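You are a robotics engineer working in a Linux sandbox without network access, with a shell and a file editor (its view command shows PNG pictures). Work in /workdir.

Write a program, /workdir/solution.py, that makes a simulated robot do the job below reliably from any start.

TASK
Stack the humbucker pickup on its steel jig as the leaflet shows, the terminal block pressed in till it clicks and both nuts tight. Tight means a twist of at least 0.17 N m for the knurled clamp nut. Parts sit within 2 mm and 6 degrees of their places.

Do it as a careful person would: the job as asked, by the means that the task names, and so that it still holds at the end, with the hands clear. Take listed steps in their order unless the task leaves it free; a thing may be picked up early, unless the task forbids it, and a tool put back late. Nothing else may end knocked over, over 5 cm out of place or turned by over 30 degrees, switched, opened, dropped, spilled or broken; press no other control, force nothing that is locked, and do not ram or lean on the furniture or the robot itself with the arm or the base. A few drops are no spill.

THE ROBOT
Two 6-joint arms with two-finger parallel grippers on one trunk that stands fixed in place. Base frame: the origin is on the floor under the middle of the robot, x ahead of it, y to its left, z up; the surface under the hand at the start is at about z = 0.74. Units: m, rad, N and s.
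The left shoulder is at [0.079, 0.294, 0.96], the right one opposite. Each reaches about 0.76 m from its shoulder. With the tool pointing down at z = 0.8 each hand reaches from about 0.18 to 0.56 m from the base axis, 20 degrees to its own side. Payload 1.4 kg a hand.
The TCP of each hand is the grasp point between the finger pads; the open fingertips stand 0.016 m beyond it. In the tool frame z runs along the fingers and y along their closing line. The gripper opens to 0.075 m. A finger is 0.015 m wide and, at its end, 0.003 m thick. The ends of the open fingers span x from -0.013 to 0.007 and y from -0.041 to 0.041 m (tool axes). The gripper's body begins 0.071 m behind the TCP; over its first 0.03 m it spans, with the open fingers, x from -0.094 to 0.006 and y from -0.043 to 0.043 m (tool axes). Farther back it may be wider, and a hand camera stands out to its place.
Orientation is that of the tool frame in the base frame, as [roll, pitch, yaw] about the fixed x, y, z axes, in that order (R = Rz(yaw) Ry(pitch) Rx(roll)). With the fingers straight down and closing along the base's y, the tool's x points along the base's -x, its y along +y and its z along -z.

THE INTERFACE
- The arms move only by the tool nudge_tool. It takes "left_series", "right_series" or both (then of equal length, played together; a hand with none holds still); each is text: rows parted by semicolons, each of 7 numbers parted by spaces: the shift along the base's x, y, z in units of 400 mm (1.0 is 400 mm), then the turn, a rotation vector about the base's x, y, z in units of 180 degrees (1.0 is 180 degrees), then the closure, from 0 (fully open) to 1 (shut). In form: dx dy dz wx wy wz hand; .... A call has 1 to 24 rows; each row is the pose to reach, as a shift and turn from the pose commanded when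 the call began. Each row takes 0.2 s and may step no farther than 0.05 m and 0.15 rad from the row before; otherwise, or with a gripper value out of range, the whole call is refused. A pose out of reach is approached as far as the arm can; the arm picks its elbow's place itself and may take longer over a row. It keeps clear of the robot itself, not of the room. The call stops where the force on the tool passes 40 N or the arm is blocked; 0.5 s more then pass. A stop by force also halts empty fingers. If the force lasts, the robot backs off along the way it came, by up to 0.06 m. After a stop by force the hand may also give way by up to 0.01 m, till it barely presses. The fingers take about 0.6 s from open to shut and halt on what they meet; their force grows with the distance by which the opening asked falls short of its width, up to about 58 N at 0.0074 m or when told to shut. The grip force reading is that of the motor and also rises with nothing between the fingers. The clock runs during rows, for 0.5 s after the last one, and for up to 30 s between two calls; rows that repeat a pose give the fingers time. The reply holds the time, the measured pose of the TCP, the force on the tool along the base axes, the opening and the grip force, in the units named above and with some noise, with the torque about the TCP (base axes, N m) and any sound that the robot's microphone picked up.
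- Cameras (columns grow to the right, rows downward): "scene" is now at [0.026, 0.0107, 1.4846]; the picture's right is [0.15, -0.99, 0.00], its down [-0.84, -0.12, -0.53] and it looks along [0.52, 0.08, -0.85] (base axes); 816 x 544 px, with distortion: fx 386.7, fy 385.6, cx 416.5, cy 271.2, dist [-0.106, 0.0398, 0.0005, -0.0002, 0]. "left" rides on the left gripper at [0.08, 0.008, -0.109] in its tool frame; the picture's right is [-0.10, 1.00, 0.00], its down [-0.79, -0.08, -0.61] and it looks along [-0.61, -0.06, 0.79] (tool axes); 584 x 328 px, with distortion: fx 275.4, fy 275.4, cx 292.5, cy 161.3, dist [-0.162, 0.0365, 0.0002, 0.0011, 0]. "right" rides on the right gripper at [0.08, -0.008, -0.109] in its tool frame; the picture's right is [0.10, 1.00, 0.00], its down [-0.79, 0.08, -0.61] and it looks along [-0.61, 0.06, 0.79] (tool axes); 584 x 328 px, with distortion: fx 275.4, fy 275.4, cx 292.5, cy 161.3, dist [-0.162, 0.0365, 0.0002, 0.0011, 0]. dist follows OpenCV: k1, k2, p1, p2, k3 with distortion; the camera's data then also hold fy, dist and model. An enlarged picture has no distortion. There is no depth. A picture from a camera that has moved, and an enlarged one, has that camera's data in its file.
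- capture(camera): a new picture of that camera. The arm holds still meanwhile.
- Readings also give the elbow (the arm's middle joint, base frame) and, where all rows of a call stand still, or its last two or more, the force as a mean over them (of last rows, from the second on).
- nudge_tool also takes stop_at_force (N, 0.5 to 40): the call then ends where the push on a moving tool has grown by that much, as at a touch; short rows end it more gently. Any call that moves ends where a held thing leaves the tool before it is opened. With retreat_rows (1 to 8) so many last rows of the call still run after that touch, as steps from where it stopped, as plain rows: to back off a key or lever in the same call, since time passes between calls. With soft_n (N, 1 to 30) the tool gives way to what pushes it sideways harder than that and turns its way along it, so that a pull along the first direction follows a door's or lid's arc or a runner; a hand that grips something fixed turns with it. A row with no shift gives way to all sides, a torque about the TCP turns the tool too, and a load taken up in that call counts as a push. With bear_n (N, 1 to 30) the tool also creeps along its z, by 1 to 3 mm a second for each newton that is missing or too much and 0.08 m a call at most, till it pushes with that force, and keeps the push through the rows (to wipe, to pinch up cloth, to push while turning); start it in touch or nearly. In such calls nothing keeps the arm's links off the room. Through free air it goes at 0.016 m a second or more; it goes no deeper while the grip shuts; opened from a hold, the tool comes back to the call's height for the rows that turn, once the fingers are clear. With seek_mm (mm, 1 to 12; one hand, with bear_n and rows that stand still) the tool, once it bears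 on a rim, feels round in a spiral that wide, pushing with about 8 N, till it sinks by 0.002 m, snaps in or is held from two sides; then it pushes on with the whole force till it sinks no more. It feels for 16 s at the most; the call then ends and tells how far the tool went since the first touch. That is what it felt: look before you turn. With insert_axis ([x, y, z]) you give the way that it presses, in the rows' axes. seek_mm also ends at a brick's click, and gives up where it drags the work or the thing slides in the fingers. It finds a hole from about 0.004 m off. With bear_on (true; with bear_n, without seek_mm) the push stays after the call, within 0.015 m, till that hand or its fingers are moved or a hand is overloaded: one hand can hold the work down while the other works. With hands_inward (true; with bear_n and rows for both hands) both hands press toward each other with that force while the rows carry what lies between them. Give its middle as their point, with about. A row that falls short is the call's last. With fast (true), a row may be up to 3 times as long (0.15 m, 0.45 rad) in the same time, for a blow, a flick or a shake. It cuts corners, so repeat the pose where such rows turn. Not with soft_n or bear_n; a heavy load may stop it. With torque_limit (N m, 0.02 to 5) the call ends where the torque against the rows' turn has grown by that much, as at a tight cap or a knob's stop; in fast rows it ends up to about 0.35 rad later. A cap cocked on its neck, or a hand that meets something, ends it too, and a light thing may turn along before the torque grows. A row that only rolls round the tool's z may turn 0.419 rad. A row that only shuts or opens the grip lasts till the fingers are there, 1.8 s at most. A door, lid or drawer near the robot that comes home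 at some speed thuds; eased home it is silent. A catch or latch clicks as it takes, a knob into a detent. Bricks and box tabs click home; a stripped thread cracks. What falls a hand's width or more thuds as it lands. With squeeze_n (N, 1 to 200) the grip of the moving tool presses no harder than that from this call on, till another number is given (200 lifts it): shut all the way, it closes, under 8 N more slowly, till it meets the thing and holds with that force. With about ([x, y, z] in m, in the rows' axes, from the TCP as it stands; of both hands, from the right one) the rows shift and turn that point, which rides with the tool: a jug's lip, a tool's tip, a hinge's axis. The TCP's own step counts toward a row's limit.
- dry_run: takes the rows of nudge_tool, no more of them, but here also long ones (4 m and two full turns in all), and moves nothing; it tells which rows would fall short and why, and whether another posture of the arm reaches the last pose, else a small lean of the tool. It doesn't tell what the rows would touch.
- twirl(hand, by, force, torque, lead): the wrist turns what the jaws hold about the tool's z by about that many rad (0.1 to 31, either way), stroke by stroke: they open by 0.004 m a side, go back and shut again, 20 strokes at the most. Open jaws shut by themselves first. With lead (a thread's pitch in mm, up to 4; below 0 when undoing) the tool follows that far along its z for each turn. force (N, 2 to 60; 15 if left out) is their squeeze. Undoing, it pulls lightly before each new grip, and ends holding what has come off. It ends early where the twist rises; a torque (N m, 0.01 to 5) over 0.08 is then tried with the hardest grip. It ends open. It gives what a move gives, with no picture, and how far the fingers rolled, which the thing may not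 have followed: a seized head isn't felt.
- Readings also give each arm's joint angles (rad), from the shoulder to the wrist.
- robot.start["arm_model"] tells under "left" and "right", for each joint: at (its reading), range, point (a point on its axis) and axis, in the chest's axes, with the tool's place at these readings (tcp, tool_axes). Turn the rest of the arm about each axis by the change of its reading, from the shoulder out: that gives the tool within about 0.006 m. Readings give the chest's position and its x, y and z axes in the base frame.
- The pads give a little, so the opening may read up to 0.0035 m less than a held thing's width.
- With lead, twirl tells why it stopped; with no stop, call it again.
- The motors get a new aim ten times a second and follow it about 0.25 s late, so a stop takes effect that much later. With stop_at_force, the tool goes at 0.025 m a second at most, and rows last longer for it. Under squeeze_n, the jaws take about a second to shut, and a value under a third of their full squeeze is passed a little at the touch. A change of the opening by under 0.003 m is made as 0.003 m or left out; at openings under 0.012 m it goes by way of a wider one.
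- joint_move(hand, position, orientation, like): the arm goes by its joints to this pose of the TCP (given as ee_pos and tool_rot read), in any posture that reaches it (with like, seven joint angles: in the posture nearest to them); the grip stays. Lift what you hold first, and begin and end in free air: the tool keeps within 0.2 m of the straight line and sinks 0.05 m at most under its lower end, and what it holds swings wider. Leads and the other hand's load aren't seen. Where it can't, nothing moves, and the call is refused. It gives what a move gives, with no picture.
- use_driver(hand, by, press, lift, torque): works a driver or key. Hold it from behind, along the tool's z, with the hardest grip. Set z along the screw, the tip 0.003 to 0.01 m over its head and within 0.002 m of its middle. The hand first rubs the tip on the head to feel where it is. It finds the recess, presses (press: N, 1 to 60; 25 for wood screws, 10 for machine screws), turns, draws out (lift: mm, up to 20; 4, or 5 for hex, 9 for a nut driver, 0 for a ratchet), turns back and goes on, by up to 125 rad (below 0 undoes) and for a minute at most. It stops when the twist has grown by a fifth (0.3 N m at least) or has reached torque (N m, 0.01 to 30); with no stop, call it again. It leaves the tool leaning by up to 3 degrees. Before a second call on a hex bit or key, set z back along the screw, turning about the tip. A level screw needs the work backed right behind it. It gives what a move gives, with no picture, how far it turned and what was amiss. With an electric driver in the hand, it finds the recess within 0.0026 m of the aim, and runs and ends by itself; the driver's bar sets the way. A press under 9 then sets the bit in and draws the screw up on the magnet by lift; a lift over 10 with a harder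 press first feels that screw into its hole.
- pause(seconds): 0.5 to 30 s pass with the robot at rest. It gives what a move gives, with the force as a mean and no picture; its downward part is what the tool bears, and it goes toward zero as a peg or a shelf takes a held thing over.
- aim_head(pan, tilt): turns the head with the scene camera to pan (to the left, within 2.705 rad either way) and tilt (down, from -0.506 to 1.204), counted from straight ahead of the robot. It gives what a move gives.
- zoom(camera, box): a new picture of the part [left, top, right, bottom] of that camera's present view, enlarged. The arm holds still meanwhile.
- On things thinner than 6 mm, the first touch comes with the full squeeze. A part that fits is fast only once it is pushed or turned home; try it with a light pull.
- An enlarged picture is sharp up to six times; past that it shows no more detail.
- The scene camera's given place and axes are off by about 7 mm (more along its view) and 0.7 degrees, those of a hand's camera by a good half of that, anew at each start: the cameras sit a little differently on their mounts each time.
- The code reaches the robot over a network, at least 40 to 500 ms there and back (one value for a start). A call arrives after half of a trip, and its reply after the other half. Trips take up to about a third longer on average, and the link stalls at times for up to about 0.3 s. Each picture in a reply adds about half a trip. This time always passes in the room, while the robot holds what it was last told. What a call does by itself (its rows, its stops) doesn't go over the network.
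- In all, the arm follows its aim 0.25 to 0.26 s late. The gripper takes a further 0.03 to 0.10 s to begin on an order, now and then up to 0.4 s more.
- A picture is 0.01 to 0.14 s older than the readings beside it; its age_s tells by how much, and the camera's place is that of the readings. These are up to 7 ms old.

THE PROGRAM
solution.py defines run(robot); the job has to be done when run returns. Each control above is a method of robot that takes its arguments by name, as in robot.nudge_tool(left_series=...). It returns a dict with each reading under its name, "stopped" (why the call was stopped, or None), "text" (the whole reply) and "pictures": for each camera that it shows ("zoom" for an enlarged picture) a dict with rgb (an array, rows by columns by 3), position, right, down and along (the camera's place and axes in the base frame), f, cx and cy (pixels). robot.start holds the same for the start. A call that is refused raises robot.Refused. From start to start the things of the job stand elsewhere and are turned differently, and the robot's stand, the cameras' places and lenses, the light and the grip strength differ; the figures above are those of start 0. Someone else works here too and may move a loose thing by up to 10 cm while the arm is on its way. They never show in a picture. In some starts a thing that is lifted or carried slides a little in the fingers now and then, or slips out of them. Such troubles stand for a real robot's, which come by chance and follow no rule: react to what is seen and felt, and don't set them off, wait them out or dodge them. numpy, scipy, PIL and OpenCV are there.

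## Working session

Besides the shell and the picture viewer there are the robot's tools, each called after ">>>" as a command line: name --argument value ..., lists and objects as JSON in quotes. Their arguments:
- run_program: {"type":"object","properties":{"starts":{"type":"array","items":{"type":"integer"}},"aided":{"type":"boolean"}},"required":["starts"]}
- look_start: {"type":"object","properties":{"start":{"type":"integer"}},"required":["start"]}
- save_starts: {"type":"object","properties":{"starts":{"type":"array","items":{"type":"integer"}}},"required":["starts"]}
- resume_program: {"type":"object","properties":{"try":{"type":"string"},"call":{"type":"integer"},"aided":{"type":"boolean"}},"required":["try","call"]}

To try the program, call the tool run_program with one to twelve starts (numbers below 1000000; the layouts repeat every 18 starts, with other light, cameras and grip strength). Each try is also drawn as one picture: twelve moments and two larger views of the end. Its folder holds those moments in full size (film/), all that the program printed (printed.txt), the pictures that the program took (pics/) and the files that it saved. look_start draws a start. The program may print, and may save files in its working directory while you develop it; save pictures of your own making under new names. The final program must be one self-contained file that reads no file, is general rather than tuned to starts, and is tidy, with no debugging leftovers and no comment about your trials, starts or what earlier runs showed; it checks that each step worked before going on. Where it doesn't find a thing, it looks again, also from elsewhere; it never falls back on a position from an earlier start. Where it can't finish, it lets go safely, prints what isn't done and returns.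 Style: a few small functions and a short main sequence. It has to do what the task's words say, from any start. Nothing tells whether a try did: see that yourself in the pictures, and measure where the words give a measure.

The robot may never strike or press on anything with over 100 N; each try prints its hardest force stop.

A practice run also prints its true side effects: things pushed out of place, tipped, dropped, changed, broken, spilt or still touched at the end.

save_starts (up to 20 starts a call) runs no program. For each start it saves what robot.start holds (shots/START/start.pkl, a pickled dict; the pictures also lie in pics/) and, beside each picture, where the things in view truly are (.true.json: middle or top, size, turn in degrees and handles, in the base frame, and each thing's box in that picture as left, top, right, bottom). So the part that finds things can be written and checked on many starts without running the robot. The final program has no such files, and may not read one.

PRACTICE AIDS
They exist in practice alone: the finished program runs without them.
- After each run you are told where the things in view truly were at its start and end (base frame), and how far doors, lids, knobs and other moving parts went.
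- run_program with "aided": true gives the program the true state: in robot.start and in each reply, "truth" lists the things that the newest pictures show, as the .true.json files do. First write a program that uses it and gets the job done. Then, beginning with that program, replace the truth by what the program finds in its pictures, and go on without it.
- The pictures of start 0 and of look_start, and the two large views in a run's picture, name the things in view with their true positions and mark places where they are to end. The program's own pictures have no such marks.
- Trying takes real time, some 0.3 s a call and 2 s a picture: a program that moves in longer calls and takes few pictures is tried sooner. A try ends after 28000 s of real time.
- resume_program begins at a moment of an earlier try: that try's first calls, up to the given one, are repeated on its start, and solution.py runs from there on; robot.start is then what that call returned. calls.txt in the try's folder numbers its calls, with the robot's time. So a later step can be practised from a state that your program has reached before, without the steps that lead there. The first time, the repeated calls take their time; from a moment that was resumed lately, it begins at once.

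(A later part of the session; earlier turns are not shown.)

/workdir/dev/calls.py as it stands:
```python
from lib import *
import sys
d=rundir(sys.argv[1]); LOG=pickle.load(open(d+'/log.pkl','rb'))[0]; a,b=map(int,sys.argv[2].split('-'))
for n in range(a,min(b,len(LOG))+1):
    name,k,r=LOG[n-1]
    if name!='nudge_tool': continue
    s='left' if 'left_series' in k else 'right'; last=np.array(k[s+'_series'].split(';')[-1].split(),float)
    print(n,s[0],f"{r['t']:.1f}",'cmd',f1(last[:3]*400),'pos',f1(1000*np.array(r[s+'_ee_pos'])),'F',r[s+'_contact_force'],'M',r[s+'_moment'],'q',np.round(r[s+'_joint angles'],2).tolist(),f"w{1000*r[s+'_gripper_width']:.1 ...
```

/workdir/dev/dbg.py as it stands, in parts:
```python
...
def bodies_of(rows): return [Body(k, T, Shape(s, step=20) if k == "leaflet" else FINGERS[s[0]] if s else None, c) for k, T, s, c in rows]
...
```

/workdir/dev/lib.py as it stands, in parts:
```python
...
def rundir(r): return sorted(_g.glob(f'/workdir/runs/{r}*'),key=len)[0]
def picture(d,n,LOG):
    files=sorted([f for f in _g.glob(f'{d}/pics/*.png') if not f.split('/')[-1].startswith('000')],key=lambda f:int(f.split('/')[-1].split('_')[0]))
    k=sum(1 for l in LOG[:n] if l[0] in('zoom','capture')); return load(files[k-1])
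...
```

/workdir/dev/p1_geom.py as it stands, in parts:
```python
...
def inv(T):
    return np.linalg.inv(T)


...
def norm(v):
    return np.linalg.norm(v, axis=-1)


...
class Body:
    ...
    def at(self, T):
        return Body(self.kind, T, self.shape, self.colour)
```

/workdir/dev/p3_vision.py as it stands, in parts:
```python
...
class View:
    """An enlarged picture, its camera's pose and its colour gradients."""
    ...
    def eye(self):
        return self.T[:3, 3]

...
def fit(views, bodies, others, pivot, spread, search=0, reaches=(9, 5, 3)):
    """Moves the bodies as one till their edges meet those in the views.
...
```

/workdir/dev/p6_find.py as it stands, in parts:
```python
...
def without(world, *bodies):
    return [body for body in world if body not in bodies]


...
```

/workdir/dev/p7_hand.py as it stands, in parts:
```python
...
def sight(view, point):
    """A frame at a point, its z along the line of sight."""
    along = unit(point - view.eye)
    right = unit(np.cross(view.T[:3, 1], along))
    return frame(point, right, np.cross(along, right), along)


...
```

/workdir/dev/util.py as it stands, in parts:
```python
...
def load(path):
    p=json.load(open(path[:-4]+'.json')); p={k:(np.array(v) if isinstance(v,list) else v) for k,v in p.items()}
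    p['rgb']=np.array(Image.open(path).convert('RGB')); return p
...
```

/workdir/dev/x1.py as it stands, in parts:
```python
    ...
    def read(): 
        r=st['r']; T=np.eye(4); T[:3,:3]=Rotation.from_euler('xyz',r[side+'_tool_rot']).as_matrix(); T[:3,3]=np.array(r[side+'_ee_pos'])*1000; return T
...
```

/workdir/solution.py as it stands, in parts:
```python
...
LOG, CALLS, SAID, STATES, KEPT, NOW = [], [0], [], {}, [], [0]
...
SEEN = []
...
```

```bash
cd /workdir/dev; awk '$1>=545 && $1<=815' ../runs/028_start66/said.txt | grep -vE "close |pick |touched|hold " | cut -c1-165 | head -90
```

```text
546  placed 0.95 tint 0.74 off [-0.4 0.1 0.1][-0.1 0.4 -0.1]
546 checkpoint 14
546 14 sleeve  at [548.2 346.4 761.0] left cost 3 tilt 15 skew 0 rest False
551  closed 12.2 of 14 force 53.1 moved [1.0 -0.8 0.1][0.0 -0.3 0.1]
555  wide 0.79 0.78 stack [-0.0 0.0 0.2][-0.0 -0.0 0.0] err [6.5 -4.6 -3.3][-1.8 -2.3 -3.2] miss [-2.9 -0.2 47.0][0.4 -0.0 -0.5]
557  hover miss [-1.1 -0.9 6.0][0.2 -0.5 0.1]
560  stir 3 miss [-0.3 0.6 -3.1][0.1 -0.0 -0.2]
561  lower to 6.7 miss [-2.2 1.0 19.6][0.1 -0.3 -0.1]
562  lower to 6.7 miss [-3.5 0.5 17.6][-0.2 -0.1 0.2]
563  lower to 6.7 miss [-1.7 -0.3 8.6][-0.2 -0.5 -0.2]
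564  lower to 6.7 miss [-1.3 0.4 5.2][-0.3 -0.6 -0.2]
569  placed 0.94 tint 1.00 off [-0.8 1.9 3.5][-0.5 0.6 -0.0]
569 14 sleeve  at [353.6 283.2 778.7] left cost 3 tilt 8 skew 0 rest False
579  closed 3.9 of 14 force 52.9 moved [-0.8 2.0 0.7][0.7 0.0 0.1]
579 TROUBLE 14: it is not in the grip as it should be
579 checkpoint 14
590 stack 0.81
590 survey nu0.93 nu0.92 sl0.85
590 14 sleeve  at [613.1 59.6 761.0] left cost 8 tilt 35 skew 0 rest False
603  closed 12.6 of 14 force 53.3 moved [-1.0 -0.1 -2.1][0.1 0.2 -0.1]
607  wide 0.78 0.72 stack [1.4 -1.3 0.1][-0.0 -1.1 -0.3] err [8.6 -0.4 1.4][-0.0 -3.3 -2.9] miss [-1.3 -1.6 47.2][-0.1 -0.2 -0.1]
609  hover miss [-0.7 -1.0 5.3][0.0 0.0 -0.1]
612  stir 3 miss [-3.6 -0.8 -0.7][-0.4 1.6 0.3]
614  stir 4 miss [-0.5 0.2 -4.1][0.0 1.6 -0.5]
615  lower to 0.0 miss [-3.2 -0.8 19.8][0.1 -0.2 -0.0]
616  lower to 0.0 miss [-2.9 -1.1 17.8][-0.5 -0.3 0.1]
617  lower to 0.0 miss [-2.8 -1.2 17.6][-0.7 -0.1 0.2]
618  lower to 0.0 miss [-2.7 -1.4 17.6][-0.7 -0.4 0.3]
619  lower to 0.0 miss [-2.5 -1.0 17.5][-1.0 -0.7 0.1]
620  lower to 0.0 miss [-2.6 -1.7 17.6][-0.5 -0.7 0.2]
623  hover miss [-0.8 -0.9 5.9][0.1 -0.2 -0.0]
626  stir 3 miss [-1.6 -0.7 0.4][0.2 0.7 0.2]
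628  stir 4 miss [-0.4 -2.2 0.4][-0.1 0.1 -0.3]
630  stir 5.5 miss [-0.2 3.3 0.8][0.3 -0.3 0.0]
632  hover miss [-3.0 -1.0 4.2][-0.2 0.1 0.2]
634  hover miss [-1.0 -0.3 4.8][-0.2 0.3 -0.0]
637  stir 3 miss [-1.2 1.2 0.4][0.2 0.6 0.1]
639  stir 4 miss [0.7 -1.6 0.9][-0.1 -0.3 -0.3]
641  stir 5.5 miss [3.1 0.8 1.1][-0.0 -1.0 -0.3]
643  hover miss [0.8 1.5 4.0][0.4 -0.5 0.1]
646  stir 3 miss [-1.0 0.3 -3.5][0.3 0.4 -0.1]
647  lower to 0.0 miss [-2.5 -0.3 20.5][0.1 -0.4 -0.1]
648  lower to 0.0 miss [-3.4 -1.9 18.7][-0.7 -0.3 -0.1]
649  lower to 0.0 miss [-3.2 -2.0 18.4][-1.1 -0.1 -0.1]
650  lower to 0.0 miss [-3.1 -1.8 18.3][-1.0 -0.3 -0.1]
651  lower to 0.0 miss [-2.8 -2.1 18.1][-1.2 -0.7 0.2]
652  lower to 0.0 miss [-2.6 -2.4 18.1][-0.9 -0.5 0.4]
655  hover miss [-0.6 -0.6 4.3][-0.1 0.3 0.2]
658  stir 3 miss [0.8 -0.2 1.4][-0.0 0.2 -0.2]
660  stir 4 miss [0.3 -1.0 1.7][-0.3 -0.3 -0.5]
662  stir 5.5 miss [-1.1 1.7 1.6][-0.4 -0.3 0.0]
664  hover miss [-1.3 -0.1 3.7][-0.2 0.2 -0.2]
667  stir 3 miss [-1.4 0.4 -2.8][0.5 0.3 -0.2]
668  lower to 0.0 miss [-3.0 -1.6 20.2][0.1 -0.4 -0.4]
669  lower to 0.0 miss [-2.6 -1.9 18.6][-0.8 -0.5 -0.1]
670  lower to 0.0 miss [-2.6 -2.0 18.6][-0.8 -0.3 0.2]
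671  lower to 0.0 miss [-2.5 -1.9 18.4][-1.1 -0.3 0.2]
672  lower to 0.0 miss [-2.3 -2.0 18.2][-1.4 -0.3 0.1]
673  lower to 0.0 miss [-2.3 -2.1 18.1][-1.2 -0.4 0.1]
674 TROUBLE 14: it doesn't go in
674 checkpoint 14
678  rest err [5.1 -5.7 -2.9][-3.0 -2.3 -2.3] miss [0.1 0.8 -0.1][0.3 -0.1 0.2]
690 stack 0.77
690 survey nu0.93 nu0.91 sl0.77 sl0.28
698  examine sleeve 0.77 [343.2 89.6 750.0] up [0.0 0.0 1.0]: 0.91 [343.8 89.2 749.3] up [0.0 0.0 1.0]
698 14 sleeve  at [343.8 89.2 749.3] left cost 3 tilt 10 skew 0 rest False
703  closed 12.6 of 14 force 53.1 moved [0.4 -0.6 -0.6][0.0 -0.0 -0.2]
707  wide 0.74 0.77 stack [0.3 -0.0 -0.1][0.0 -0.4 0.1] err [5.1 -4.0 -4.5][-2.1 -1.4 -2.7] miss [-6.5 0.7 45.2][-0.2 0.6 0.3]
709  hover miss [0.1 -0.3 5.3][-0.3 -0.3 -0.0]
712  stir 3 miss [-2.3 -0.7 -0.5][-0.2 0.7 0.1]
714  stir 4 miss [0.4 0.8 -3.5][-0.6 0.6 -0.3]
715  lower to 8.2 miss [-2.7 0.3 19.0][-0.2 -0.2 -0.0]
716  lower to 8.2 miss [-2.3 0.5 18.6][-0.2 -0.4 0.2]
717  lower to 8.2 miss [-1.6 0.4 18.7][0.1 -0.3 0.2]
718  lower to 8.2 miss [-1.6 0.3 18.5][-0.2 -0.5 -0.0]
719  lower to 8.2 miss [-1.7 0.5 18.5][0.1 -0.6 0.4]
722  hover miss [-0.2 -0.6 6.0][0.0 -0.2 -0.1]
725  stir 3 miss [1.1 -1.1 1.2][-0.1 0.2 0.1]
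727  stir 4 miss [-0.2 -0.7 1.9][-0.3 -0.1 -0.1]
729  stir 5.5 miss [-0.1 -0.7 1.8][-0.9 -0.3 0.2]
731  hover miss [-2.4 0.3 4.5][-0.0 -0.2 -0.1]
734  stir 3 miss [-2.0 0.0 1.0][0.2 1.0 0.0]
736  stir 4 miss [-1.8 -0.0 0.7][-0.1 1.2 -0.1]
738  stir 5.5 miss [0.7 0.8 -4.4][-0.5 0.4 -0.1]
739  lower to 8.2 miss [-2.0 0.0 18.5][0.2 -0.3 0.2]
740  lower to 8.2 miss [-1.9 0.2 18.2][0.2 -0.5 0.3]
741  lower to 8.2 miss [-1.5 0.2 18.3][0.3 -0.1 0.3]
742  lower to 8.2 miss [-1.5 -0.2 18.2][-0.0 -0.6 0.0]
743  lower to 8.2 miss [-1.3 0.3 18.3][0.4 -0.4 0.3]
746  hover miss [-1.9 -0.6 5.7][0.1 -0.0 0.0]
```

View /workdir/runs/028_start66/film.png

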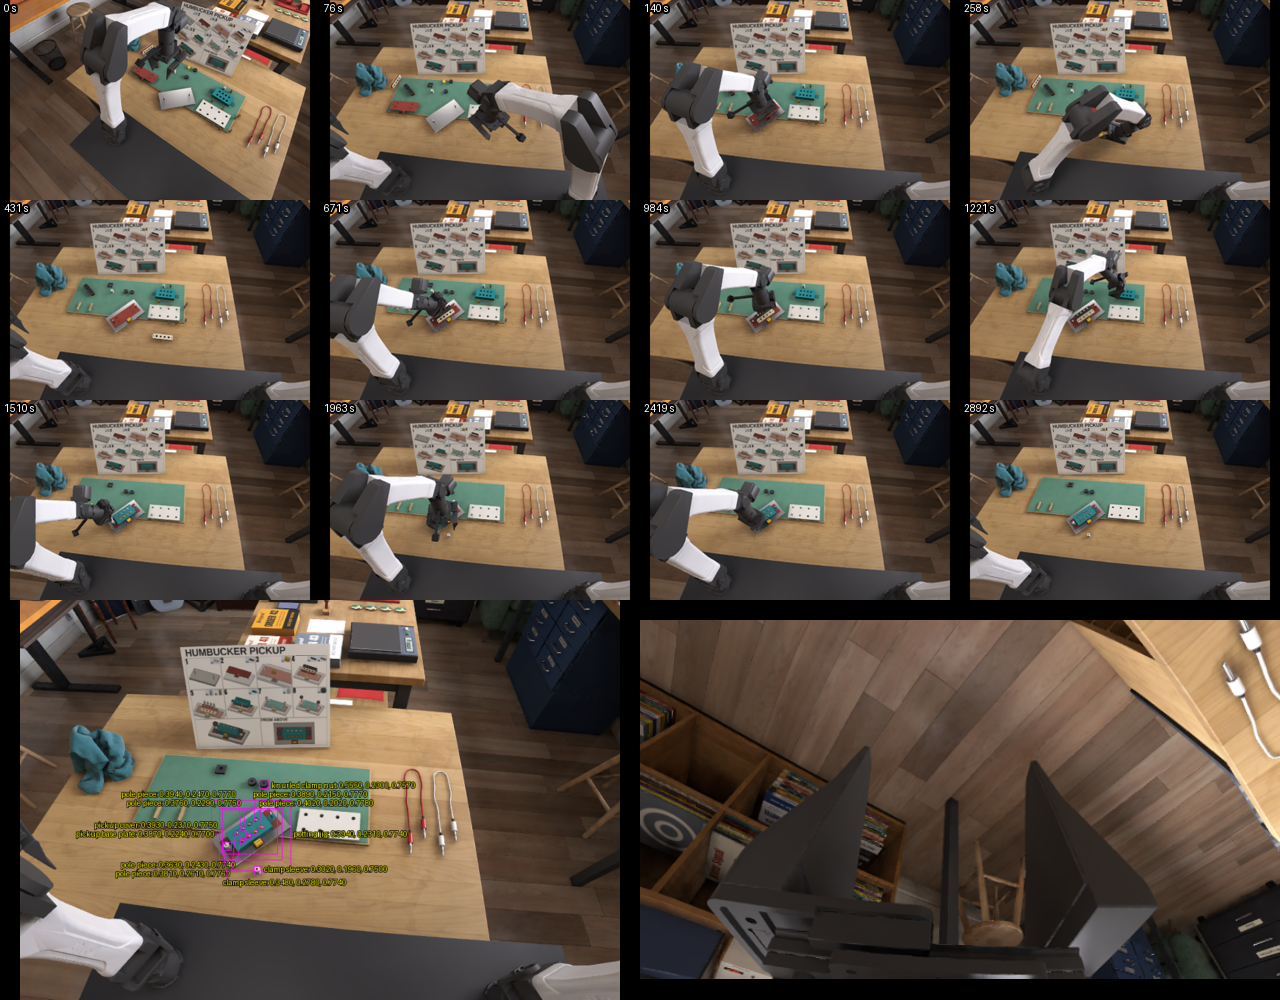

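```bash
cd /workdir/dev; export OMP_NUM_THREADS=1 OPENBLAS_NUM_THREADS=1; ls -l --time-style=full-iso ../solution.py ../runs/028*/said.txt ../runs/028*/film.png | cut -c30-; python - <<'E'
import glob,re
for f in sorted(glob.glob('/workdir/runs/02[1-8]*/said.txt')):
    L=open(f).read().split('\n'); step=''
    for i,l in enumerate(L):
        m=re.match(r'\d+ (\d+ \w+) ',l)
        if m: step=m[1]
        m=re.search(r'placed (\S+) tint (\S+) off \[(\S+) (\S+) (\S+)\]',l)
        if m and float(m[1])>=.5 and abs(float(m[5]))>1.5: print(f.split('/')[3],step,l[:70])
E
grep -E "wide|stack 0|bearings" ../runs/028_start66/said.txt | cut -c1-100 | awk 'NR<6 || NR>14'; python show.py x1.3 028_start66 569 810
```

```text
111 1970-01-01 00:00:00.000000000 +0000 ../runs/028_start52/film.png
765 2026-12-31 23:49:04.367902299 +0000 ../runs/028_start52/said.txt
812 1970-01-01 00:00:00.000000000 +0000 ../runs/028_start53/film.png
806 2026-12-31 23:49:14.892946147 +0000 ../runs/028_start53/said.txt
571 1970-01-01 00:00:00.000000000 +0000 ../runs/028_start57/film.png
706 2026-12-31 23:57:45.513249438 +0000 ../runs/028_start57/said.txt
005 1970-01-01 00:00:00.000000000 +0000 ../runs/028_start66/film.png
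587 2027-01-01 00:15:17.711263041 +0000 ../runs/028_start66/said.txt
957 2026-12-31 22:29:24.232849141 +0000 ../solution.py
023_start0 9 pole 330  placed 0.92 tint 1.00 off [0.0 0.0 1.6][0.2 -1.6 -0.0]
023_start5 11 pole 352  placed 0.92 tint 1.00 off [0.0 -0.0 1.8][-1.4 -0.7 0.0]
023_start5 16 nut 579  placed 0.91 tint 1.00 off [0.1 -0.2 4.9][0.9 0.1 -0.0]
023_start5 17 nut 713  placed 0.95 tint 0.98 off [0.3 -0.2 4.1][0.4 -0.4 -0.0]
023_start7 16 nut 669  placed 0.88 tint 0.94 off [-0.2 0.1 4.1][0.1 -0.4 -0.0]
023_start7 17 nut 817  placed 0.88 tint 0.60 off [-0.1 0.0 4.4][0.1 -0.4 -0.0]
023_start9 8 pole 266  placed 0.84 tint 0.93 off [0.1 0.1 1.6][0.9 -1.6 -0.0]
023_start9 16 nut 447  placed 0.94 tint 0.97 off [-0.1 0.0 3.5][0.3 -0.4 -0.0]
023_start9 17 nut 613  placed 0.99 tint 0.84 off [0.4 0.2 4.1][-0.6 0.1 0.0]
024_start20 1 plate 54  placed 0.95 tint 0.56 off [0.1 -0.0 -1.7][0.1 -0.7 0.1]
025_start31 6 pole 219  placed 0.86 tint 0.95 off [0.0 0.0 1.9][-0.4 -0.0 0.0]
025_start31 11 pole 348  placed 0.92 tint 0.96 off [-0.0 0.0 2.2][0.7 0.9 -0.0]
025_start33 14 sleeve 580  placed 0.95 tint 1.00 off [-0.2 2.2 1.6][-0.5 -0.1 0.0]
025_start35 14 sleeve 618  placed 0.99 tint 1.00 off [-0.8 2.1 1.7][-0.5 0.7 -0.0]
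025_start48 8 pole 327  placed 0.81 tint 0.87 off [-0.5 0.0 1.6][0.0 -0.4 0.0]
025_start48 14 sleeve 473  placed 0.94 tint 1.00 off [-1.4 1.2 2.9][-0.6 0.6 -0.1]
025_start48 16 nut 609  placed 0.95 tint 0.78 off [-0.8 -1.2 3.5][-0.2 0.2 -0.0]
025_start48 16 nut 658  placed 0.94 tint 0.97 off [0.5 0.4 2.2][0.2 -0.1 0.0]
028_start52 2 block 169  placed 0.89 tint 0.83 off [-0.3 -0.1 -1.6][0.8 1.0 0.0]
028_start52 5 pole 239  placed 0.88 tint 0.93 off [-0.0 -0.0 1.7][-0.1 0.1 0.0]
028_start52 7 pole 281  placed 0.88 tint 0.99 off [-0.0 -0.0 1.7][0.2 0.5 -0.0]
028_start52 17 nut 670  placed 0.98 tint 0.87 off [1.0 0.7 4.6][-0.1 -0.6 -0.0]
028_start53 14 sleeve 389  placed 0.95 tint 1.00 off [-1.7 2.8 1.6][-0.7 0.6 -0.0]
028_start53 16 nut 466  placed 0.97 tint 1.00 off [-0.9 -0.5 3.2][-0.4 -0.0 0.0]
028_start57 8 pole 335  placed 0.82 tint 0.97 off [0.0 -0.0 1.6][-0.3 0.6 0.0]
028_start66 14 sleeve 569  placed 0.94 tint 1.00 off [-0.8 1.9 3.5][-0.5 0.6 -0.0]
20 bearings left 0.82 [4.9 5.5 -5.7][-1.3 -2.4 -2.8] jig up [-4.7 -0.0 57.1]
29 bearings right 0.69 [-1.1 4.9 1.0][0.6 -1.0 -1.1] jig up [-3.7 -0.0 57.2]
45  wide 0.67 0.80 stack [1.1 -0.6 1.0][-0.1 -2.1 -0.0] err [6.1 1.1 -5.6][-1.8 -1.6 -2.6] miss [-3.
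109  wide 0.73 0.77 stack [-0.4 -0.2 -0.1][0.0 -0.1 0.6] err [0.6 7.6 -2.9][0.7 0.9 -1.0] miss [-0.4
161 stack 0.82
389  wide 0.77 0.80 stack [0.0 -0.0 0.0][-0.0 0.0 0.0] err [3.9 -4.8 -6.2][-2.2 -1.3 -2.8] miss [-3.
416  wide 0.82 0.80 stack [-0.0 0.0 0.1][0.0 -0.1 0.0] err [6.2 -2.5 -7.4][-2.6 -1.3 -2.8] miss [-1.
452  wide 0.80 0.73 stack [0.1 0.1 0.0][-0.0 0.4 -0.1] err [6.3 -4.9 -1.8][-2.1 -3.2 -2.4] miss [-2.
500  wide 0.75 0.77 stack [-0.1 -0.0 -0.1][-0.0 0.2 -0.3] err [6.0 -3.7 -1.7][-1.8 -3.3 -2.2] miss [
522  wide 0.76 0.73 stack [0.1 0.1 0.1][0.0 -0.1 0.1] err [8.7 0.8 1.3][-0.2 -3.4 -2.7] miss [-2.4 0
555  wide 0.79 0.78 stack [-0.0 0.0 0.2][-0.0 -0.0 0.0] err [6.5 -4.6 -3.3][-1.8 -2.3 -3.2] miss [-2
590 stack 0.81
607  wide 0.78 0.72 stack [1.4 -1.3 0.1][-0.0 -1.1 -0.3] err [8.6 -0.4 1.4][-0.0 -3.3 -2.9] miss [-1
690 stack 0.77
707  wide 0.74 0.77 stack [0.3 -0.0 -0.1][0.0 -0.4 0.1] err [5.1 -4.0 -4.5][-2.1 -1.4 -2.7] miss [-6
792 stack 0.78
810  wide 0.80 0.00 stack [0.0 0.0 0.0][-0.0 0.0 0.0] err [5.9 -2.4 -4.8][-1.6 -2.2 -2.7] miss [-4.8
826 stack 0.68
847  wide 0.82 0.81 stack [0.0 0.0 0.0][-0.0 -0.2 -0.1] err [-4.2 4.7 -4.2][-0.6 -1.3 -1.5] miss [-1
932 stack 0.36
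950  wide 0.76 0.77 stack [0.2 0.1 0.1][-0.0 -0.2 0.2] err [3.3 -5.2 -5.8][-2.5 -1.1 -2.0] miss [-5.
1036 stack 0.80
1054  wide 0.73 0.81 stack [0.0 0.0 -0.0][0.0 -0.1 0.0] err [-2.9 3.9 -3.4][-0.2 -1.4 -2.4] miss [-8
1136 stack 0.78
1154  wide 0.79 0.00 stack [0.0 0.0 0.0][0.0 0.0 -0.0] err [-1.8 6.2 -4.2][-0.5 -2.2 -2.7] miss [-7.
1170 stack 0.00
1188  wide 0.85 0.00 stack [0.0 0.0 0.0][0.0 0.0 -0.0] err [6.6 -0.0 -2.8][-1.2 -2.2 -2.8] miss [-4.
2
```

View /tmp/a.png

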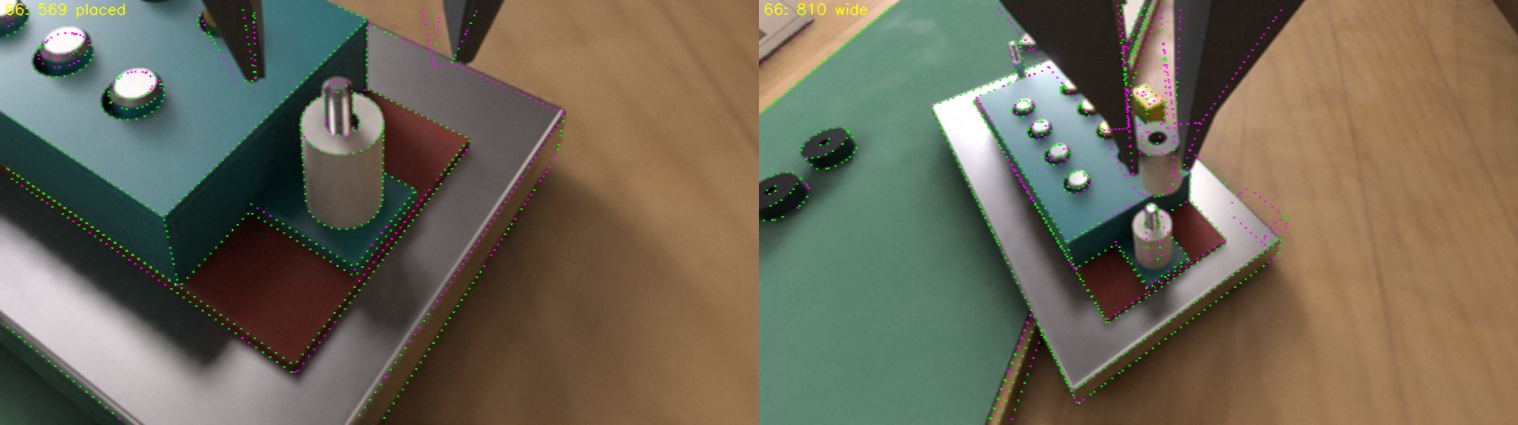

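```bash
cd /workdir/dev; for s in 52 53 57; do echo == $s; awk '/checkpoint 16/{p=1} p' ../runs/028_start$s/said.txt | grep -E "stir|lower|placed|TROUBLE|twist|1[67] nut|stack 0|survey|examine" | cut -c1-135; done
```

```text
== 52
494 16 nut  at [580.9 414.7 756.9] left cost 2 tilt 18 skew 0 rest False
510  stir 3 miss [-2.2 -0.5 -0.8][-0.2 0.5 0.1]
512  stir 4 miss [1.4 -0.7 -1.0][-0.2 -0.4 -0.1]
513  stir 4.5 miss [0.3 0.4 -5.7][-0.1 -0.1 0.1]
518  placed 0.98 tint 0.90 off [0.5 0.9 -0.5][-0.1 -0.7 -0.0]
629  twist -5/22.2 12/22.2 11/22.2 18/22.2 14/22.2 20/22.2 25/22.4 24/22.4 25/22.4 24/22.7 28/22.7 27/23.1 35/23.3 32/23.5
632 17 nut  at [628.5 286.9 756.9] left cost 3 tilt 32 skew 0 rest False
634 TROUBLE 17: it is not where it was
645 stack 0.73
645 survey nu0.88
645 17 nut  at [596.2 333.5 756.9] left cost 3 tilt 20 skew 0 rest False
662  stir 3 miss [-1.4 0.7 -0.0][0.3 0.3 0.2]
663  stir 4 miss [-1.0 0.1 -5.0][0.4 0.3 0.2]
668  placed 0.99 tint 0.87 off [0.9 0.7 -0.4][-0.1 -0.6 -0.0]
670  placed 0.98 tint 0.87 off [1.0 0.7 4.6][-0.1 -0.6 -0.0]
777  twist 9/23.8 14/23.8 23/23.8 22/23.8 37/23.8 22/23.8 6/23.1 8/22.2 34/22.0 48/22.0
== 53
417 16 nut  at [576.9 124.0 756.9] left cost 3 tilt 22 skew 0 rest False
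424 TROUBLE 16: it is not where it was
435 stack 0.75
435 survey nu0.92 nu0.89
435 16 nut  at [508.3 191.1 756.9] left cost 2 tilt 5 skew 0 rest False
451  stir 3 miss [-2.5 0.3 -2.9][-0.3 0.7 0.0]
453  stir 4 miss [1.0 -0.0 -2.9][-1.5 0.7 -0.2]
455  stir 4.5 miss [0.3 -1.2 -3.0][-2.6 0.8 -0.2]
459  stir 3 miss [-1.4 -1.3 -5.5][-0.2 0.4 0.1]
464  placed 0.95 tint 1.00 off [-1.0 -0.5 -1.5][-0.4 -0.0 0.0]
466  placed 0.97 tint 1.00 off [-0.9 -0.5 3.2][-0.4 -0.0 0.0]
570  twist -10/22.1 9/22.1 14/22.1 19/22.1 20/22.3 22/22.3 19/22.3 26/22.3 22/22.3 37/22.4 29/22.5 27/22.7 27/23.1
573 17 nut  at [634.4 22.6 756.9] left cost 6 tilt 40 skew 0 rest False
592  stir 3 miss [-3.0 1.3 -0.9][0.6 0.9 -0.2]
593  stir 4 miss [-0.8 -0.1 -5.7][0.4 0.9 -0.2]
598  placed 0.99 tint 0.43 off [0.7 -0.4 -0.7][-0.5 -0.4 -0.0]
709  twist 8/22.0 13/22.0 17/22.0 20/22.0 34/22.0 36/22.1 42/22.3 48/22.3
== 57
542 16 nut  at [557.8 18.6 756.9] left cost 4 tilt 30 skew 0 rest False
561  stir 3 miss [-1.9 1.2 -0.7][0.3 0.8 -0.1]
562  stir 4 miss [1.2 -0.6 -5.5][0.1 0.2 0.1]
567  placed 0.98 tint 0.84 off [0.8 -1.5 -0.5][-0.1 -0.6 0.0]
668  twist 7/22.4 13/22.4 16/22.4 15/22.4 19/22.4 24/22.4 32/22.4 25/22.4 28/22.4 27/22.8
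687  twist -1/23.6 20/23.9 16/23.6 6/23.6 -9/22.4 22/22.0 37/22.4 36/22.8 32/23.2
690 17 nut  at [634.4 -138.2 756.9] right cost 5 tilt 32 skew 0 rest False
710  stir 3 miss [-1.5 -1.4 -0.3][-0.4 0.4 0.1]
711  stir 4 miss [-0.5 0.2 -5.0][-0.4 0.2 0.2]
716  placed 0.96 tint 0.93 off [0.9 1.2 -0.8][0.1 -0.6 0.0]
822  twist 5/23.6 11/23.6 17/23.6 1/22.8 13/22.4 16/22.4 22/22.0 28/22.0 34/22.4 46/22.4 58/22.4
```

```bash
cd /workdir/dev; awk '$1>=128 && $1<=262' ../runs/028_start66/said.txt | grep -vE "close |hold |lower|hover|stir|checkpoint" | cut -c1-175; for s in 52 53 57; do grep -B2 "not where it was" ../runs/028_start$s/said.txt | cut -c1-150; done
```

```text
128   lean 0.76 [-0.1 -1.2 1.0][-0.6 0.6 -0.0]
129   ! ['heard: snap'] snap
129  press 19 miss [-1.9 -0.6 -0.6][-0.2 0.7 -0.1] F [0.5, 0.0, 16.5]
136  placed 0.73 tint 0.80 off [-0.0 0.0 -0.5][1.0 0.3 -0.2]
136 3 coil cream at [606.9 600.7 752.0] left cost 27 tilt 40 skew 0 rest [311.0 32.8 748.0]
139  pick 0.78 0.78 tint 0.79  part [-0.1 0.0 -0.0][-0.0 -0.0 -0.0] err [4.1 7.9 -1.2][1.4 -3.3 -1.9] miss [2.4 2.2 25.9][-0.0 -1.7 -0.7]
141  pick 0.00 0.80 tint 0.63  part [1.0 -0.2 -0.0][-0.0 -0.0 -0.0] err [4.6 7.8 0.3][1.4 -3.3 -1.9] miss [-0.5 -0.3 0.6][0.1 0.0 0.1]
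142  closed 15.4 of 16 force 53.0 moved [-0.4 0.3 2.5][0.1 -0.0 0.1]
149  rest err [5.6 -9.5 -8.6][-4.2 -3.3 -0.5] miss [1.7 -1.4 0.6][-0.2 -0.5 -0.1]
161 stack 0.82
161 survey co0.93 cob0.74 coc0.69 nu0.92 nu0.91 sl0.83 sl0.77 pob0.80 pob0.79 pos0.63 pos0.54 pob0.54 pob0.54 pos0.51 pos0.51
161 3 coil cream at [309.8 34.9 748.0] left cost 4 tilt 5 skew 0 rest False
164  pick 0.85 0.73 tint 0.95  part [0.0 0.0 0.0][-0.0 -0.0 -0.0] err [3.1 -5.4 -9.3][-2.5 -0.3 -2.9] miss [-1.6 -1.1 15.8][-0.2 0.5 -0.1]
166  pick 0.00 0.83 tint 0.92  part [-0.0 0.1 0.0][-0.0 -0.0 -0.0] err [3.3 -5.2 -9.6][-2.5 -0.3 -2.9] miss [0.5 -1.2 0.3][-0.0 0.1 0.3]
167  closed 0.0 of 24 force 38.6 moved [0.1 -1.4 0.3][-0.0 0.1 0.2]
167 TROUBLE 3: it is not in the grip as it should be
178 stack 0.82
178 survey co0.93 cob0.72 coc0.67 nu0.92 nu0.91 sl0.79 sl0.77 pob0.76 pob0.75 pos0.61 pob0.58 pos0.56 pos0.53 pob0.53 pos0.49
178 3 coil cream at [309.9 34.9 748.0] left cost 5 tilt -10 skew 0 rest False
181  pick 0.86 0.92 tint 0.96  part [0.0 -0.0 0.0][-0.0 0.0 -0.0] err [3.1 -3.4 -12.5][-2.6 0.9 -2.4] miss [0.4 -0.2 17.2][-0.5 0.5 -0.1]
183  pick 0.00 0.90 tint 0.96  part [-0.0 0.0 0.0][-0.0 0.0 -0.2] err [3.5 -2.9 -12.7][-2.6 0.9 -2.4] miss [-0.5 1.7 -1.6][0.2 0.3 0.1]
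185  pick 0.00 0.94 tint 0.96  part [0.0 0.0 0.0][-0.0 0.0 0.0] err [2.9 -3.0 -12.6][-2.6 0.9 -2.4] miss [-1.0 0.3 -0.7][0.1 0.1 -0.2]
186  closed 0.0 of 24 force 41.4 moved [0.8 0.2 2.4][0.3 -0.6 -0.3]
186 TROUBLE 3: it is not in the grip as it should be
197 stack 0.81
197 survey co0.94 cob0.73 coc0.68 nu0.92 nu0.92 sl0.83 sl0.76 pob0.80 pob0.80 pos0.64 pob0.56 pos0.55 pob0.53 pos0.52 pos0.49
205  examine coil 0.68 [294.3 35.5 748.0] up [0.0 0.0 1.0]: 0.91 [294.6 35.9 748.7] up [0.0 0.0 1.0]
205 3 coil cream at [294.6 35.9 748.7] left cost 5 tilt 21 skew 0 rest False
207  pick 0.84 0.76 tint 0.95  part [-0.0 -0.0 0.0][0.0 -0.0 -0.0] err [3.5 -6.8 -5.5][-2.3 -1.2 -3.0] miss [-0.1 -3.4 19.0][-0.7 0.2 -0.5]
209  pick 0.00 0.86 tint 0.91  part [0.0 0.1 0.0][-0.0 -0.0 -0.1] err [3.1 -6.8 -5.4][-2.3 -1.2 -3.0] miss [0.2 -0.3 0.5][0.0 -0.1 -0.0]
210  closed 23.0 of 24 force 53.3 moved [0.5 -0.8 1.0][0.1 -0.1 -0.0]
214  wide 0.82 0.85 stack [0.3 -0.4 0.1][0.0 -1.1 -0.2] err [7.6 -0.2 -2.4][-0.9 -2.5 -2.8] miss [-3.1 -0.5 29.4][0.2 0.1 -0.1]
228  placed 0.80 tint 0.95 off [-0.2 0.0 -0.0][-0.1 0.1 0.2]
228 4 coil black at [545.7 486.6 759.0] left cost 5 tilt 20 skew 0 rest False
231  pick 0.90 0.92 tint 0.91  part [-0.0 0.0 -0.0][0.0 -0.0 -0.0] err [-0.2 12.2 -4.3][-0.1 -2.2 -3.4] miss [-3.8 5.4 19.5][-0.5 -1.2 -0.2]
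233  pick 0.00 0.85 tint 0.94  part [-0.1 -0.0 0.0][0.0 -0.0 0.2] err [0.6 10.9 -4.9][-0.1 -2.2 -3.4] miss [2.3 -1.9 0.3][0.0 -0.4 -0.4]
234  closed 0.0 of 24 force 40.4 moved [3.3 -1.9 2.3][-0.0 -0.5 -0.4]
234 TROUBLE 4: it is not in the grip as it should be
245 stack 0.77
245 survey co0.94 cob0.73 nu0.92 nu0.91 sl0.79 sl0.77 pob0.77 pob0.72 pos0.61 pob0.55 pob0.55 pos0.54 pos0.53 pos0.47
245 4 coil black at [545.7 486.5 759.0] left cost 7 tilt 35 skew 0 rest False
248  pick 0.91 0.86 tint 0.94  part [0.0 -0.0 0.0][0.0 -0.0 -0.0] err [1.1 11.9 -1.7][0.7 -1.1 -3.0] miss [0.0 3.9 20.5][0.0 -0.0 -0.1]
250  pick 0.00 0.85 tint 0.95  part [-0.1 -0.0 0.0][0.0 -0.0 0.2] err [1.2 11.8 -1.7][0.7 -1.1 -3.0] miss [0.1 -2.4 -1.3][-0.1 0.0 -0.2]
252  pick 0.00 0.88 tint 0.96  part [-0.0 -0.1 0.0][0.0 -0.0 -0.0] err [1.2 11.5 -2.1][0.7 -1.1 -3.0] miss [-0.4 -0.1 1.1][0.0 -0.0 -0.0]
253  closed 22.8 of 24 force 52.8 moved [-0.8 -0.1 1.0][0.1 0.1 0.0]
257  wide 0.76 0.70 stack [0.3 -0.8 0.1][0.0 -0.8 -0.5] err [8.1 0.9 0.4][-0.3 -3.3 -2.5] miss [-3.4 -0.3 27.6][0.2 0.5 -0.0]
374 12 pole steel at [298.0 709.2 744.7] left cost 24 tilt 50 skew 20 rest [308.0 199.2 740.0]
377  pick 0.50 0.52 tint 0.00  part [-0.4 -0.5 -0.0][0.0 -0.0 -0.9] err [2.5 -0.2 -6.9][-2.6 0.4 -0.2] miss [-1.0 2.8 18.4][-0.3 0.0 -6.5]
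377 TROUBLE 12: it is not where it was
--
632 17 nut  at [628.5 286.9 756.9] left cost 3 tilt 32 skew 0 rest False
634  pick 0.97 0.25 tint 0.08  part [-0.5 -0.7 -0.0][-0.0 -0.0 -0.0] err [0.9 7.9 -5.8][-1.7 1.7 -0.1] miss [-0.1 -1.6 21.1][-0.3 -0.5 0.6]
634 TROUBLE 17: it is not where it was
417 16 nut  at [576.9 124.0 756.9] left cost 3 tilt 22 skew 0 rest False
424  pick 0.90 0.06 tint 0.00  part [0.1 0.4 -0.0][-0.0 0.0 0.0] err [0.1 14.2 -3.7][-0.0 2.0 -0.8] miss [0.2 0.9 20.7][-0.1 0.3 -0.3]
424 TROUBLE 16: it is not where it was
467 14 sleeve  at [637.6 166.7 761.0] left cost 6 tilt 35 skew 0 rest False
474  pick 0.95 0.28 tint 0.29  part [0.7 -0.0 0.0][-0.0 0.0 -0.0] err [0.1 11.6 1.2][-1.4 -1.5 -0.8] miss [-0.5 -1.7 26.7][0.0 -1.4 -0.3]
474 TROUBLE 14: it is not where it was
```

```bash
cd /workdir/dev; export OMP_NUM_THREADS=1 OPENBLAS_NUM_THREADS=1; cat > t_depth.py <<'E'
from t_m import *
import glob,re
for r in ['028_start66','028_start52','028_start57','028_start53']:
    d=rundir(r); LOG,SEEN,S,K=pickle.load(open(d+'/log.pkl','rb')); L=open(d+'/said.txt').read().split('\n')
    kind=None; out=[]
    for l in L:
        m=re.match(r'(\d+) \d+ (\w+) \w* at \[(\S+) (\S+) (\S+)\]',l)
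        if m: kind=m[2]; at=np.array([float(x) for x in m.groups()[2:]]); out=[]
        m=re.match(r'(\d+)  pick',l)
        if m and kind in('coil','plate','cover'):
            n=int(m[1]); _,_,T,rows=[s for s in SEEN if s[0]==n][-1]; v=View(picture(d,n,LOG),T); B=bodies_of(rows)
            p=min([b for b in B if b.kind==kind],key=lambda b:norm(b.middle-at)); oth=without(B,p); S_=sight(v,p.middle); M=np.eye(4)
            for s in (1.5,0):
                st,sh=fit([v],[p.at(M@p.T)],oth,S_,[1.5,1.5,4,.002,.002,.002],s); M=st@M
            out.append(f"{n}:{(inv(S_)@M@S_)[2,3]:.1f}({sh:.2f})")
        m=re.match(r'\d+  closed (\S+)',l)
        if m and out: print(r[-2:],kind,' '.join(out),'closed',m[1]); out=[]
        m=re.match(r'\d+   hold (\S+) (\S+ \S+ \S+?)\]',l)
        if m and kind in('coil','plate','cover'): print('       hold',m[1],m[2]); kind=None
E
python t_depth.py
```

```text
66 plate 34:-2.5(0.90) 36:-2.4(0.89) 38:-2.6(0.90) 40:-2.6(0.90) closed 56.8
       hold 0.93 [-2.0 -1.1 1.9
66 coil 139:2.2(0.77) 141:3.5(0.72) closed 15.4
       hold 0.67 [-1.2 0.1 1.5
66 coil 164:-1.7(0.71) 166:-1.0(0.78) closed 0.0
66 coil 181:-1.3(0.85) 183:-0.6(0.89) 185:-0.7(0.93) closed 0.0
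66 coil 207:0.3(0.74) 209:-0.6(0.85) closed 23.0
       hold 0.78 [-0.7 -2.0 -1.3
66 coil 231:0.1(0.92) 233:-0.0(0.87) closed 0.0
66 coil 248:0.1(0.87) 250:-0.1(0.90) 252:0.2(0.91) closed 22.8
       hold 0.82 [-0.8 -2.0 -0.2
66 cover 513:0.2(0.97) 515:-0.2(0.98) 517:0.2(0.98) closed 57.0
       hold 0.89 [-0.6 -2.4 -0.4
52 plate 34:-2.3(0.97) 36:-2.3(0.88) closed 57.2
52 plate 53:0.1(0.95) 57:0.0(0.96) closed 57.0
       hold 0.96 [-0.1 0.1 -0.1
52 coil 172:-0.4(0.90) 174:-0.7(0.90) 176:-0.3(0.88) 178:0.0(0.91) closed 23.1
       hold 0.85 [-0.1 -0.1 -0.3
52 coil 199:-1.3(0.99) 201:-1.8(0.95) closed 23.3
       hold 0.94 [0.1 -0.9 1.1
52 cover 422:0.2(1.00) 424:0.9(0.98) closed 57.4
       hold 0.96 [-0.1 -1.2 -1.0
57 plate 34:-2.8(0.82) 36:-1.4(0.84) closed 57.4
       hold 0.87 [-0.3 -0.4 0.3
57 coil 115:0.4(0.84) 117:0.4(0.73) closed 23.6
57 coil 134:-2.2(0.82) 136:-2.2(0.92) closed 23.6
       hold 0.88 [-0.0 1.1 1.4
57 coil 165:-2.4(0.92) 167:-2.1(0.91) 169:-2.2(0.89) closed 23.2
       hold 0.87 [-0.1 1.1 1.2
57 cover 447:0.2(0.85) 449:0.5(0.89) closed 57.4
       hold 0.93 [0.2 1.2 0.6
53 plate 34:-0.6(0.92) 36:-1.0(0.84) closed 57.0
       hold 0.93 [-0.5 0.2 0.7
53 coil 107:-1.9(0.96) 109:-2.1(0.94) 111:-2.2(0.93) closed 23.5
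       hold 0.93 [-0.5 0.3 -0.2
53 coil 131:-0.6(0.96) 133:-1.6(0.87) closed 23.4
       hold 0.86 [-0.4 0.1 0.6
53 cover 335:1.3(0.79) 337:0.6(0.84) 339:0.5(0.85) 341:0.0(0.82) closed 57.5
       hold 0.93 [0.3 -0.3 -1.5
```

```bash
cd /workdir/dev; export OMP_NUM_THREADS=1 OPENBLAS_NUM_THREADS=1; python show.py x1.3 028_start66 166 185 209 233; python calls.py 028_start66 165-168 | cut -c1-220
```

```text
4
165 l 415.5 cmd [1.4 1.4 -15.7] pos [307.7 70.0 775.9] F [-0.4, 0.1, -0.3] M [-0.02, 0.0, 0.0] q [0.82, 0.6, 0.0, 1.9, 0.61, 1.54, -0.71] w38.2 
167 l 416.8 cmd [0.0 0.0 0.0] pos [307.3 69.8 775.9] F [0.6, -0.5, -0.5] M [-0.01, 0.03, -0.01] q [0.82, 0.6, 0.0, 1.9, 0.61, 1.54, -0.71] w0.0 
168 l 417.9 cmd [0.0 0.0 0.0] pos [307.4 69.9 775.9] F [0.3, -0.3, 0.3] M [0.04, -0.01, 0.03] q [0.82, 0.6, 0.0, 1.9, 0.61, 1.54, -0.71] w38.0 
```

View /tmp/a.png

```text
The path /tmp/a.png does not exist. Please provide a valid path.
```

View /tmp/a.png

```text
The path /tmp/a.png does not exist. Please provide a valid path.
```

```bash
cd /workdir/dev; export OMP_NUM_THREADS=1 OPENBLAS_NUM_THREADS=1; python show.py x1.3 028_start66 166 185 209 233; ls -l /tmp/a.png
```

```text
4
-rw-r--r-- 1 agent agent 1344484 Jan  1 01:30 /tmp/a.png
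```

View /tmp/a.png

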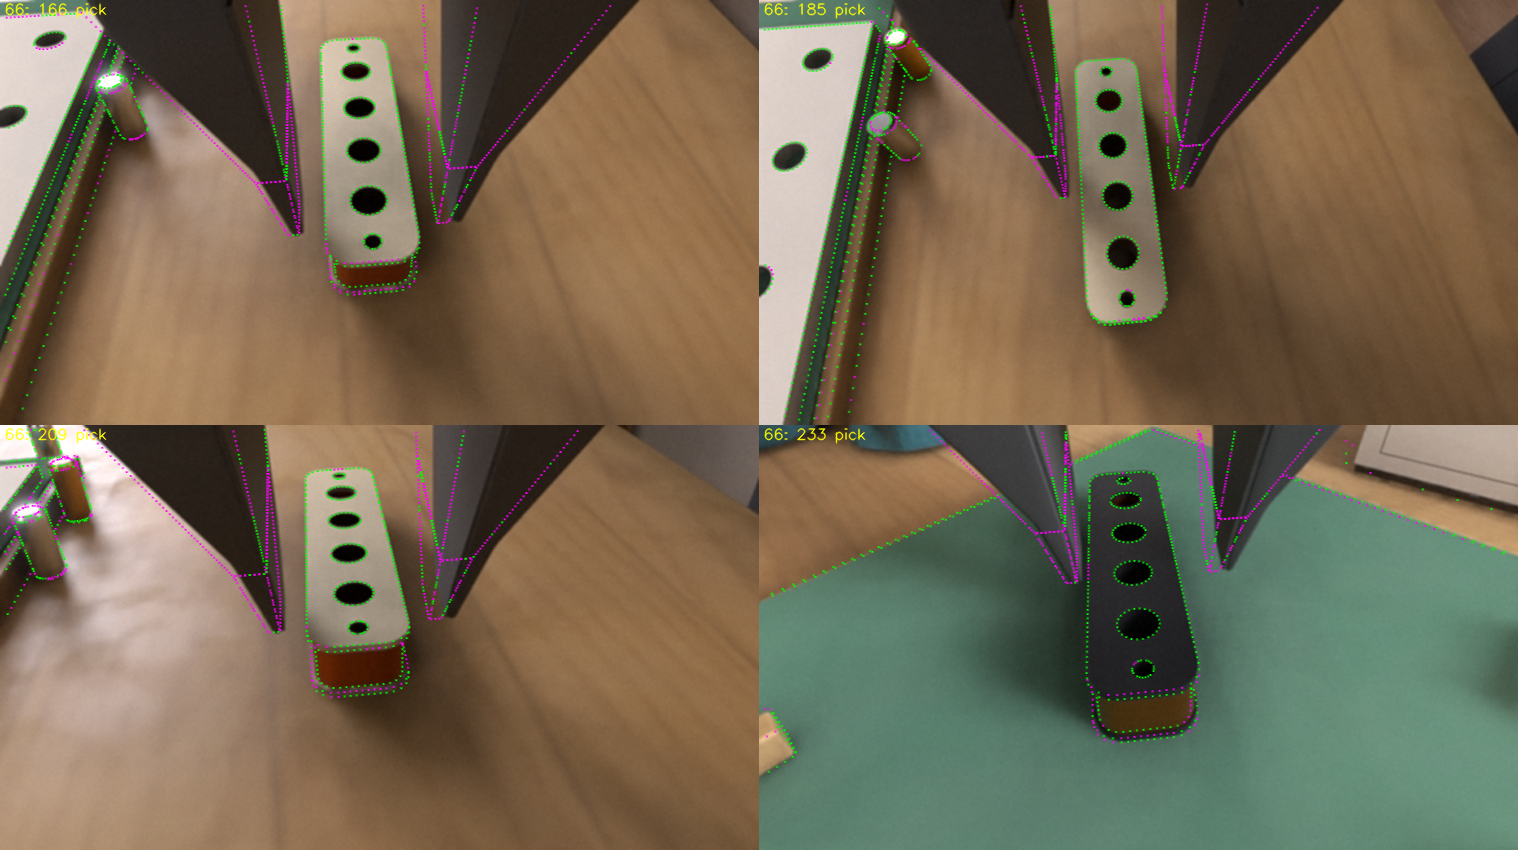

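```bash
cd /workdir/dev; export OMP_NUM_THREADS=1 OPENBLAS_NUM_THREADS=1; sed -n 1,40p lib.py | cut -c1-200; python - <<'E'
from lib import *
d=rundir('028_start66'); LOG,SEEN,S,K=pickle.load(open(d+'/log.pkl','rb'))
for i,(n,k,r) in enumerate(LOG[:30],1): print(i,n,k.get('camera',''),k.get('box',''),r.get('left_gripper_width',''),r.get('right_gripper_width',''), list(k)[:1])
E
```

```text
import glob as _g
from util import *
for _f in sorted(_g.glob('/workdir/dev/p[0-9]_*.py')): exec(compile(open(_f).read(),_f,'exec'))
np.set_printoptions(suppress=True,precision=1,linewidth=220)
def f1(v): return "[" + " ".join(f"{x:.1f}" for x in v) + "]"
def f6(v): return f1(v[:3]) + f1(np.asarray(v[3:]) / DEG)
def draw(v,bodies,others=(),k=1,im=None):
    im=cv2.resize(v.rgb,None,fx=k,fy=k,interpolation=cv2.INTER_CUBIC) if im is None else im
    if not bodies: return im
    P,uv,n=outline(v,bodies,others,most=2500); s=support(v,uv,n)
    for (u,w),q in zip(uv,s): cv2.circle(im,(int(((u+.5)*k-.5)*16),int(((w+.5)*k-.5)*16)),6,(0,255,0) if q>.3 else (255,0,255),-1,cv2.LINE_AA,4)
    return im
def calib(vs,B):
    S=[b for b in B if b.kind in('jig','plate','cover')]; piv=pose([500,S[0].T[1,3],760])
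    for srch,sp in((25,[15,15,5,.01,.01,.01]),(3,[15,15,15,.02,.02,.02]),(0,[15,15,15,.02,.02,.02])):
        M,sh=fit(vs,S,[],piv,sp,srch)
        for v in vs: v.T=inv(M)@v.T
    return sh
def rundir(r): return sorted(_g.glob(f'/workdir/runs/{r}*'),key=len)[0]
def picture(d,n,LOG):
    files=sorted([f for f in _g.glob(f'{d}/pics/*.png') if not f.split('/')[-1].startswith('000')],key=lambda f:int(f.split('/')[-1].split('_')[0]))
    k=sum(1 for l in LOG[:n] if l[0] in('zoom','capture')); return load(files[k-1])
def bodies_of(rows): return [Body(k, T, Shape(s, step=20) if k == "leaflet" else FINGERS[s[0]] if s else None, c) for k, T, s, c in rows]
def say(*a): print(a[0])
def shot(*a): pass
import os as _o; _o.system('rm -f /tmp/a.png')
1 aim_head   0.075 0.075 ['pan']
2 capture scene    ['camera']
3 nudge_tool   0.075 0.075 ['left_series']
4 nudge_tool   0.075 0.075 ['left_series']
5 nudge_tool   0.075 0.075 ['right_series']
6 nudge_tool   0.075 0.075 ['right_series']
7 zoom scene [70, 79, 693, 494]   ['camera']
8 zoom scene [321, 262, 594, 444]   ['camera']
9 zoom scene [163, 251, 427, 427]   ['camera']
10 zoom scene [25, 241, 274, 407]   ['camera']
11 zoom scene [365, 173, 563, 305]   ['camera']
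12 zoom scene [230, 166, 420, 293]   ['camera']
13 zoom scene [105, 158, 293, 283]   ['camera']
14 nudge_tool   0.075 0.075 ['left_series']
15 nudge_tool   0.075 0.075 ['left_series']
16 nudge_tool   0.075 0.075 ['left_series']
17 zoom left [180, 81, 408, 209]   ['camera']
18 nudge_tool   0.035 0.075 ['left_series']
19 zoom left [223, 106, 361, 183]   ['camera']
20 zoom left [0, 0, 539, 302]   ['camera']
21 nudge_tool   0.035 0.075 ['left_series']
22 nudge_tool   0.035 0.075 ['left_series']
23 nudge_tool   0.035 0.075 ['right_series']
24 nudge_tool   0.035 0.075 ['right_series']
25 nudge_tool   0.035 0.075 ['right_series']
26 zoom right [178, 81, 405, 208]   ['camera']
27 nudge_tool   0.035 0.035 ['right_series']
28 zoom right [225, 106, 362, 183]   ['camera']
29 zoom right [0, 0, 561, 315]   ['camera']
30 nudge_tool   0.035 0.035 ['right_series']
```

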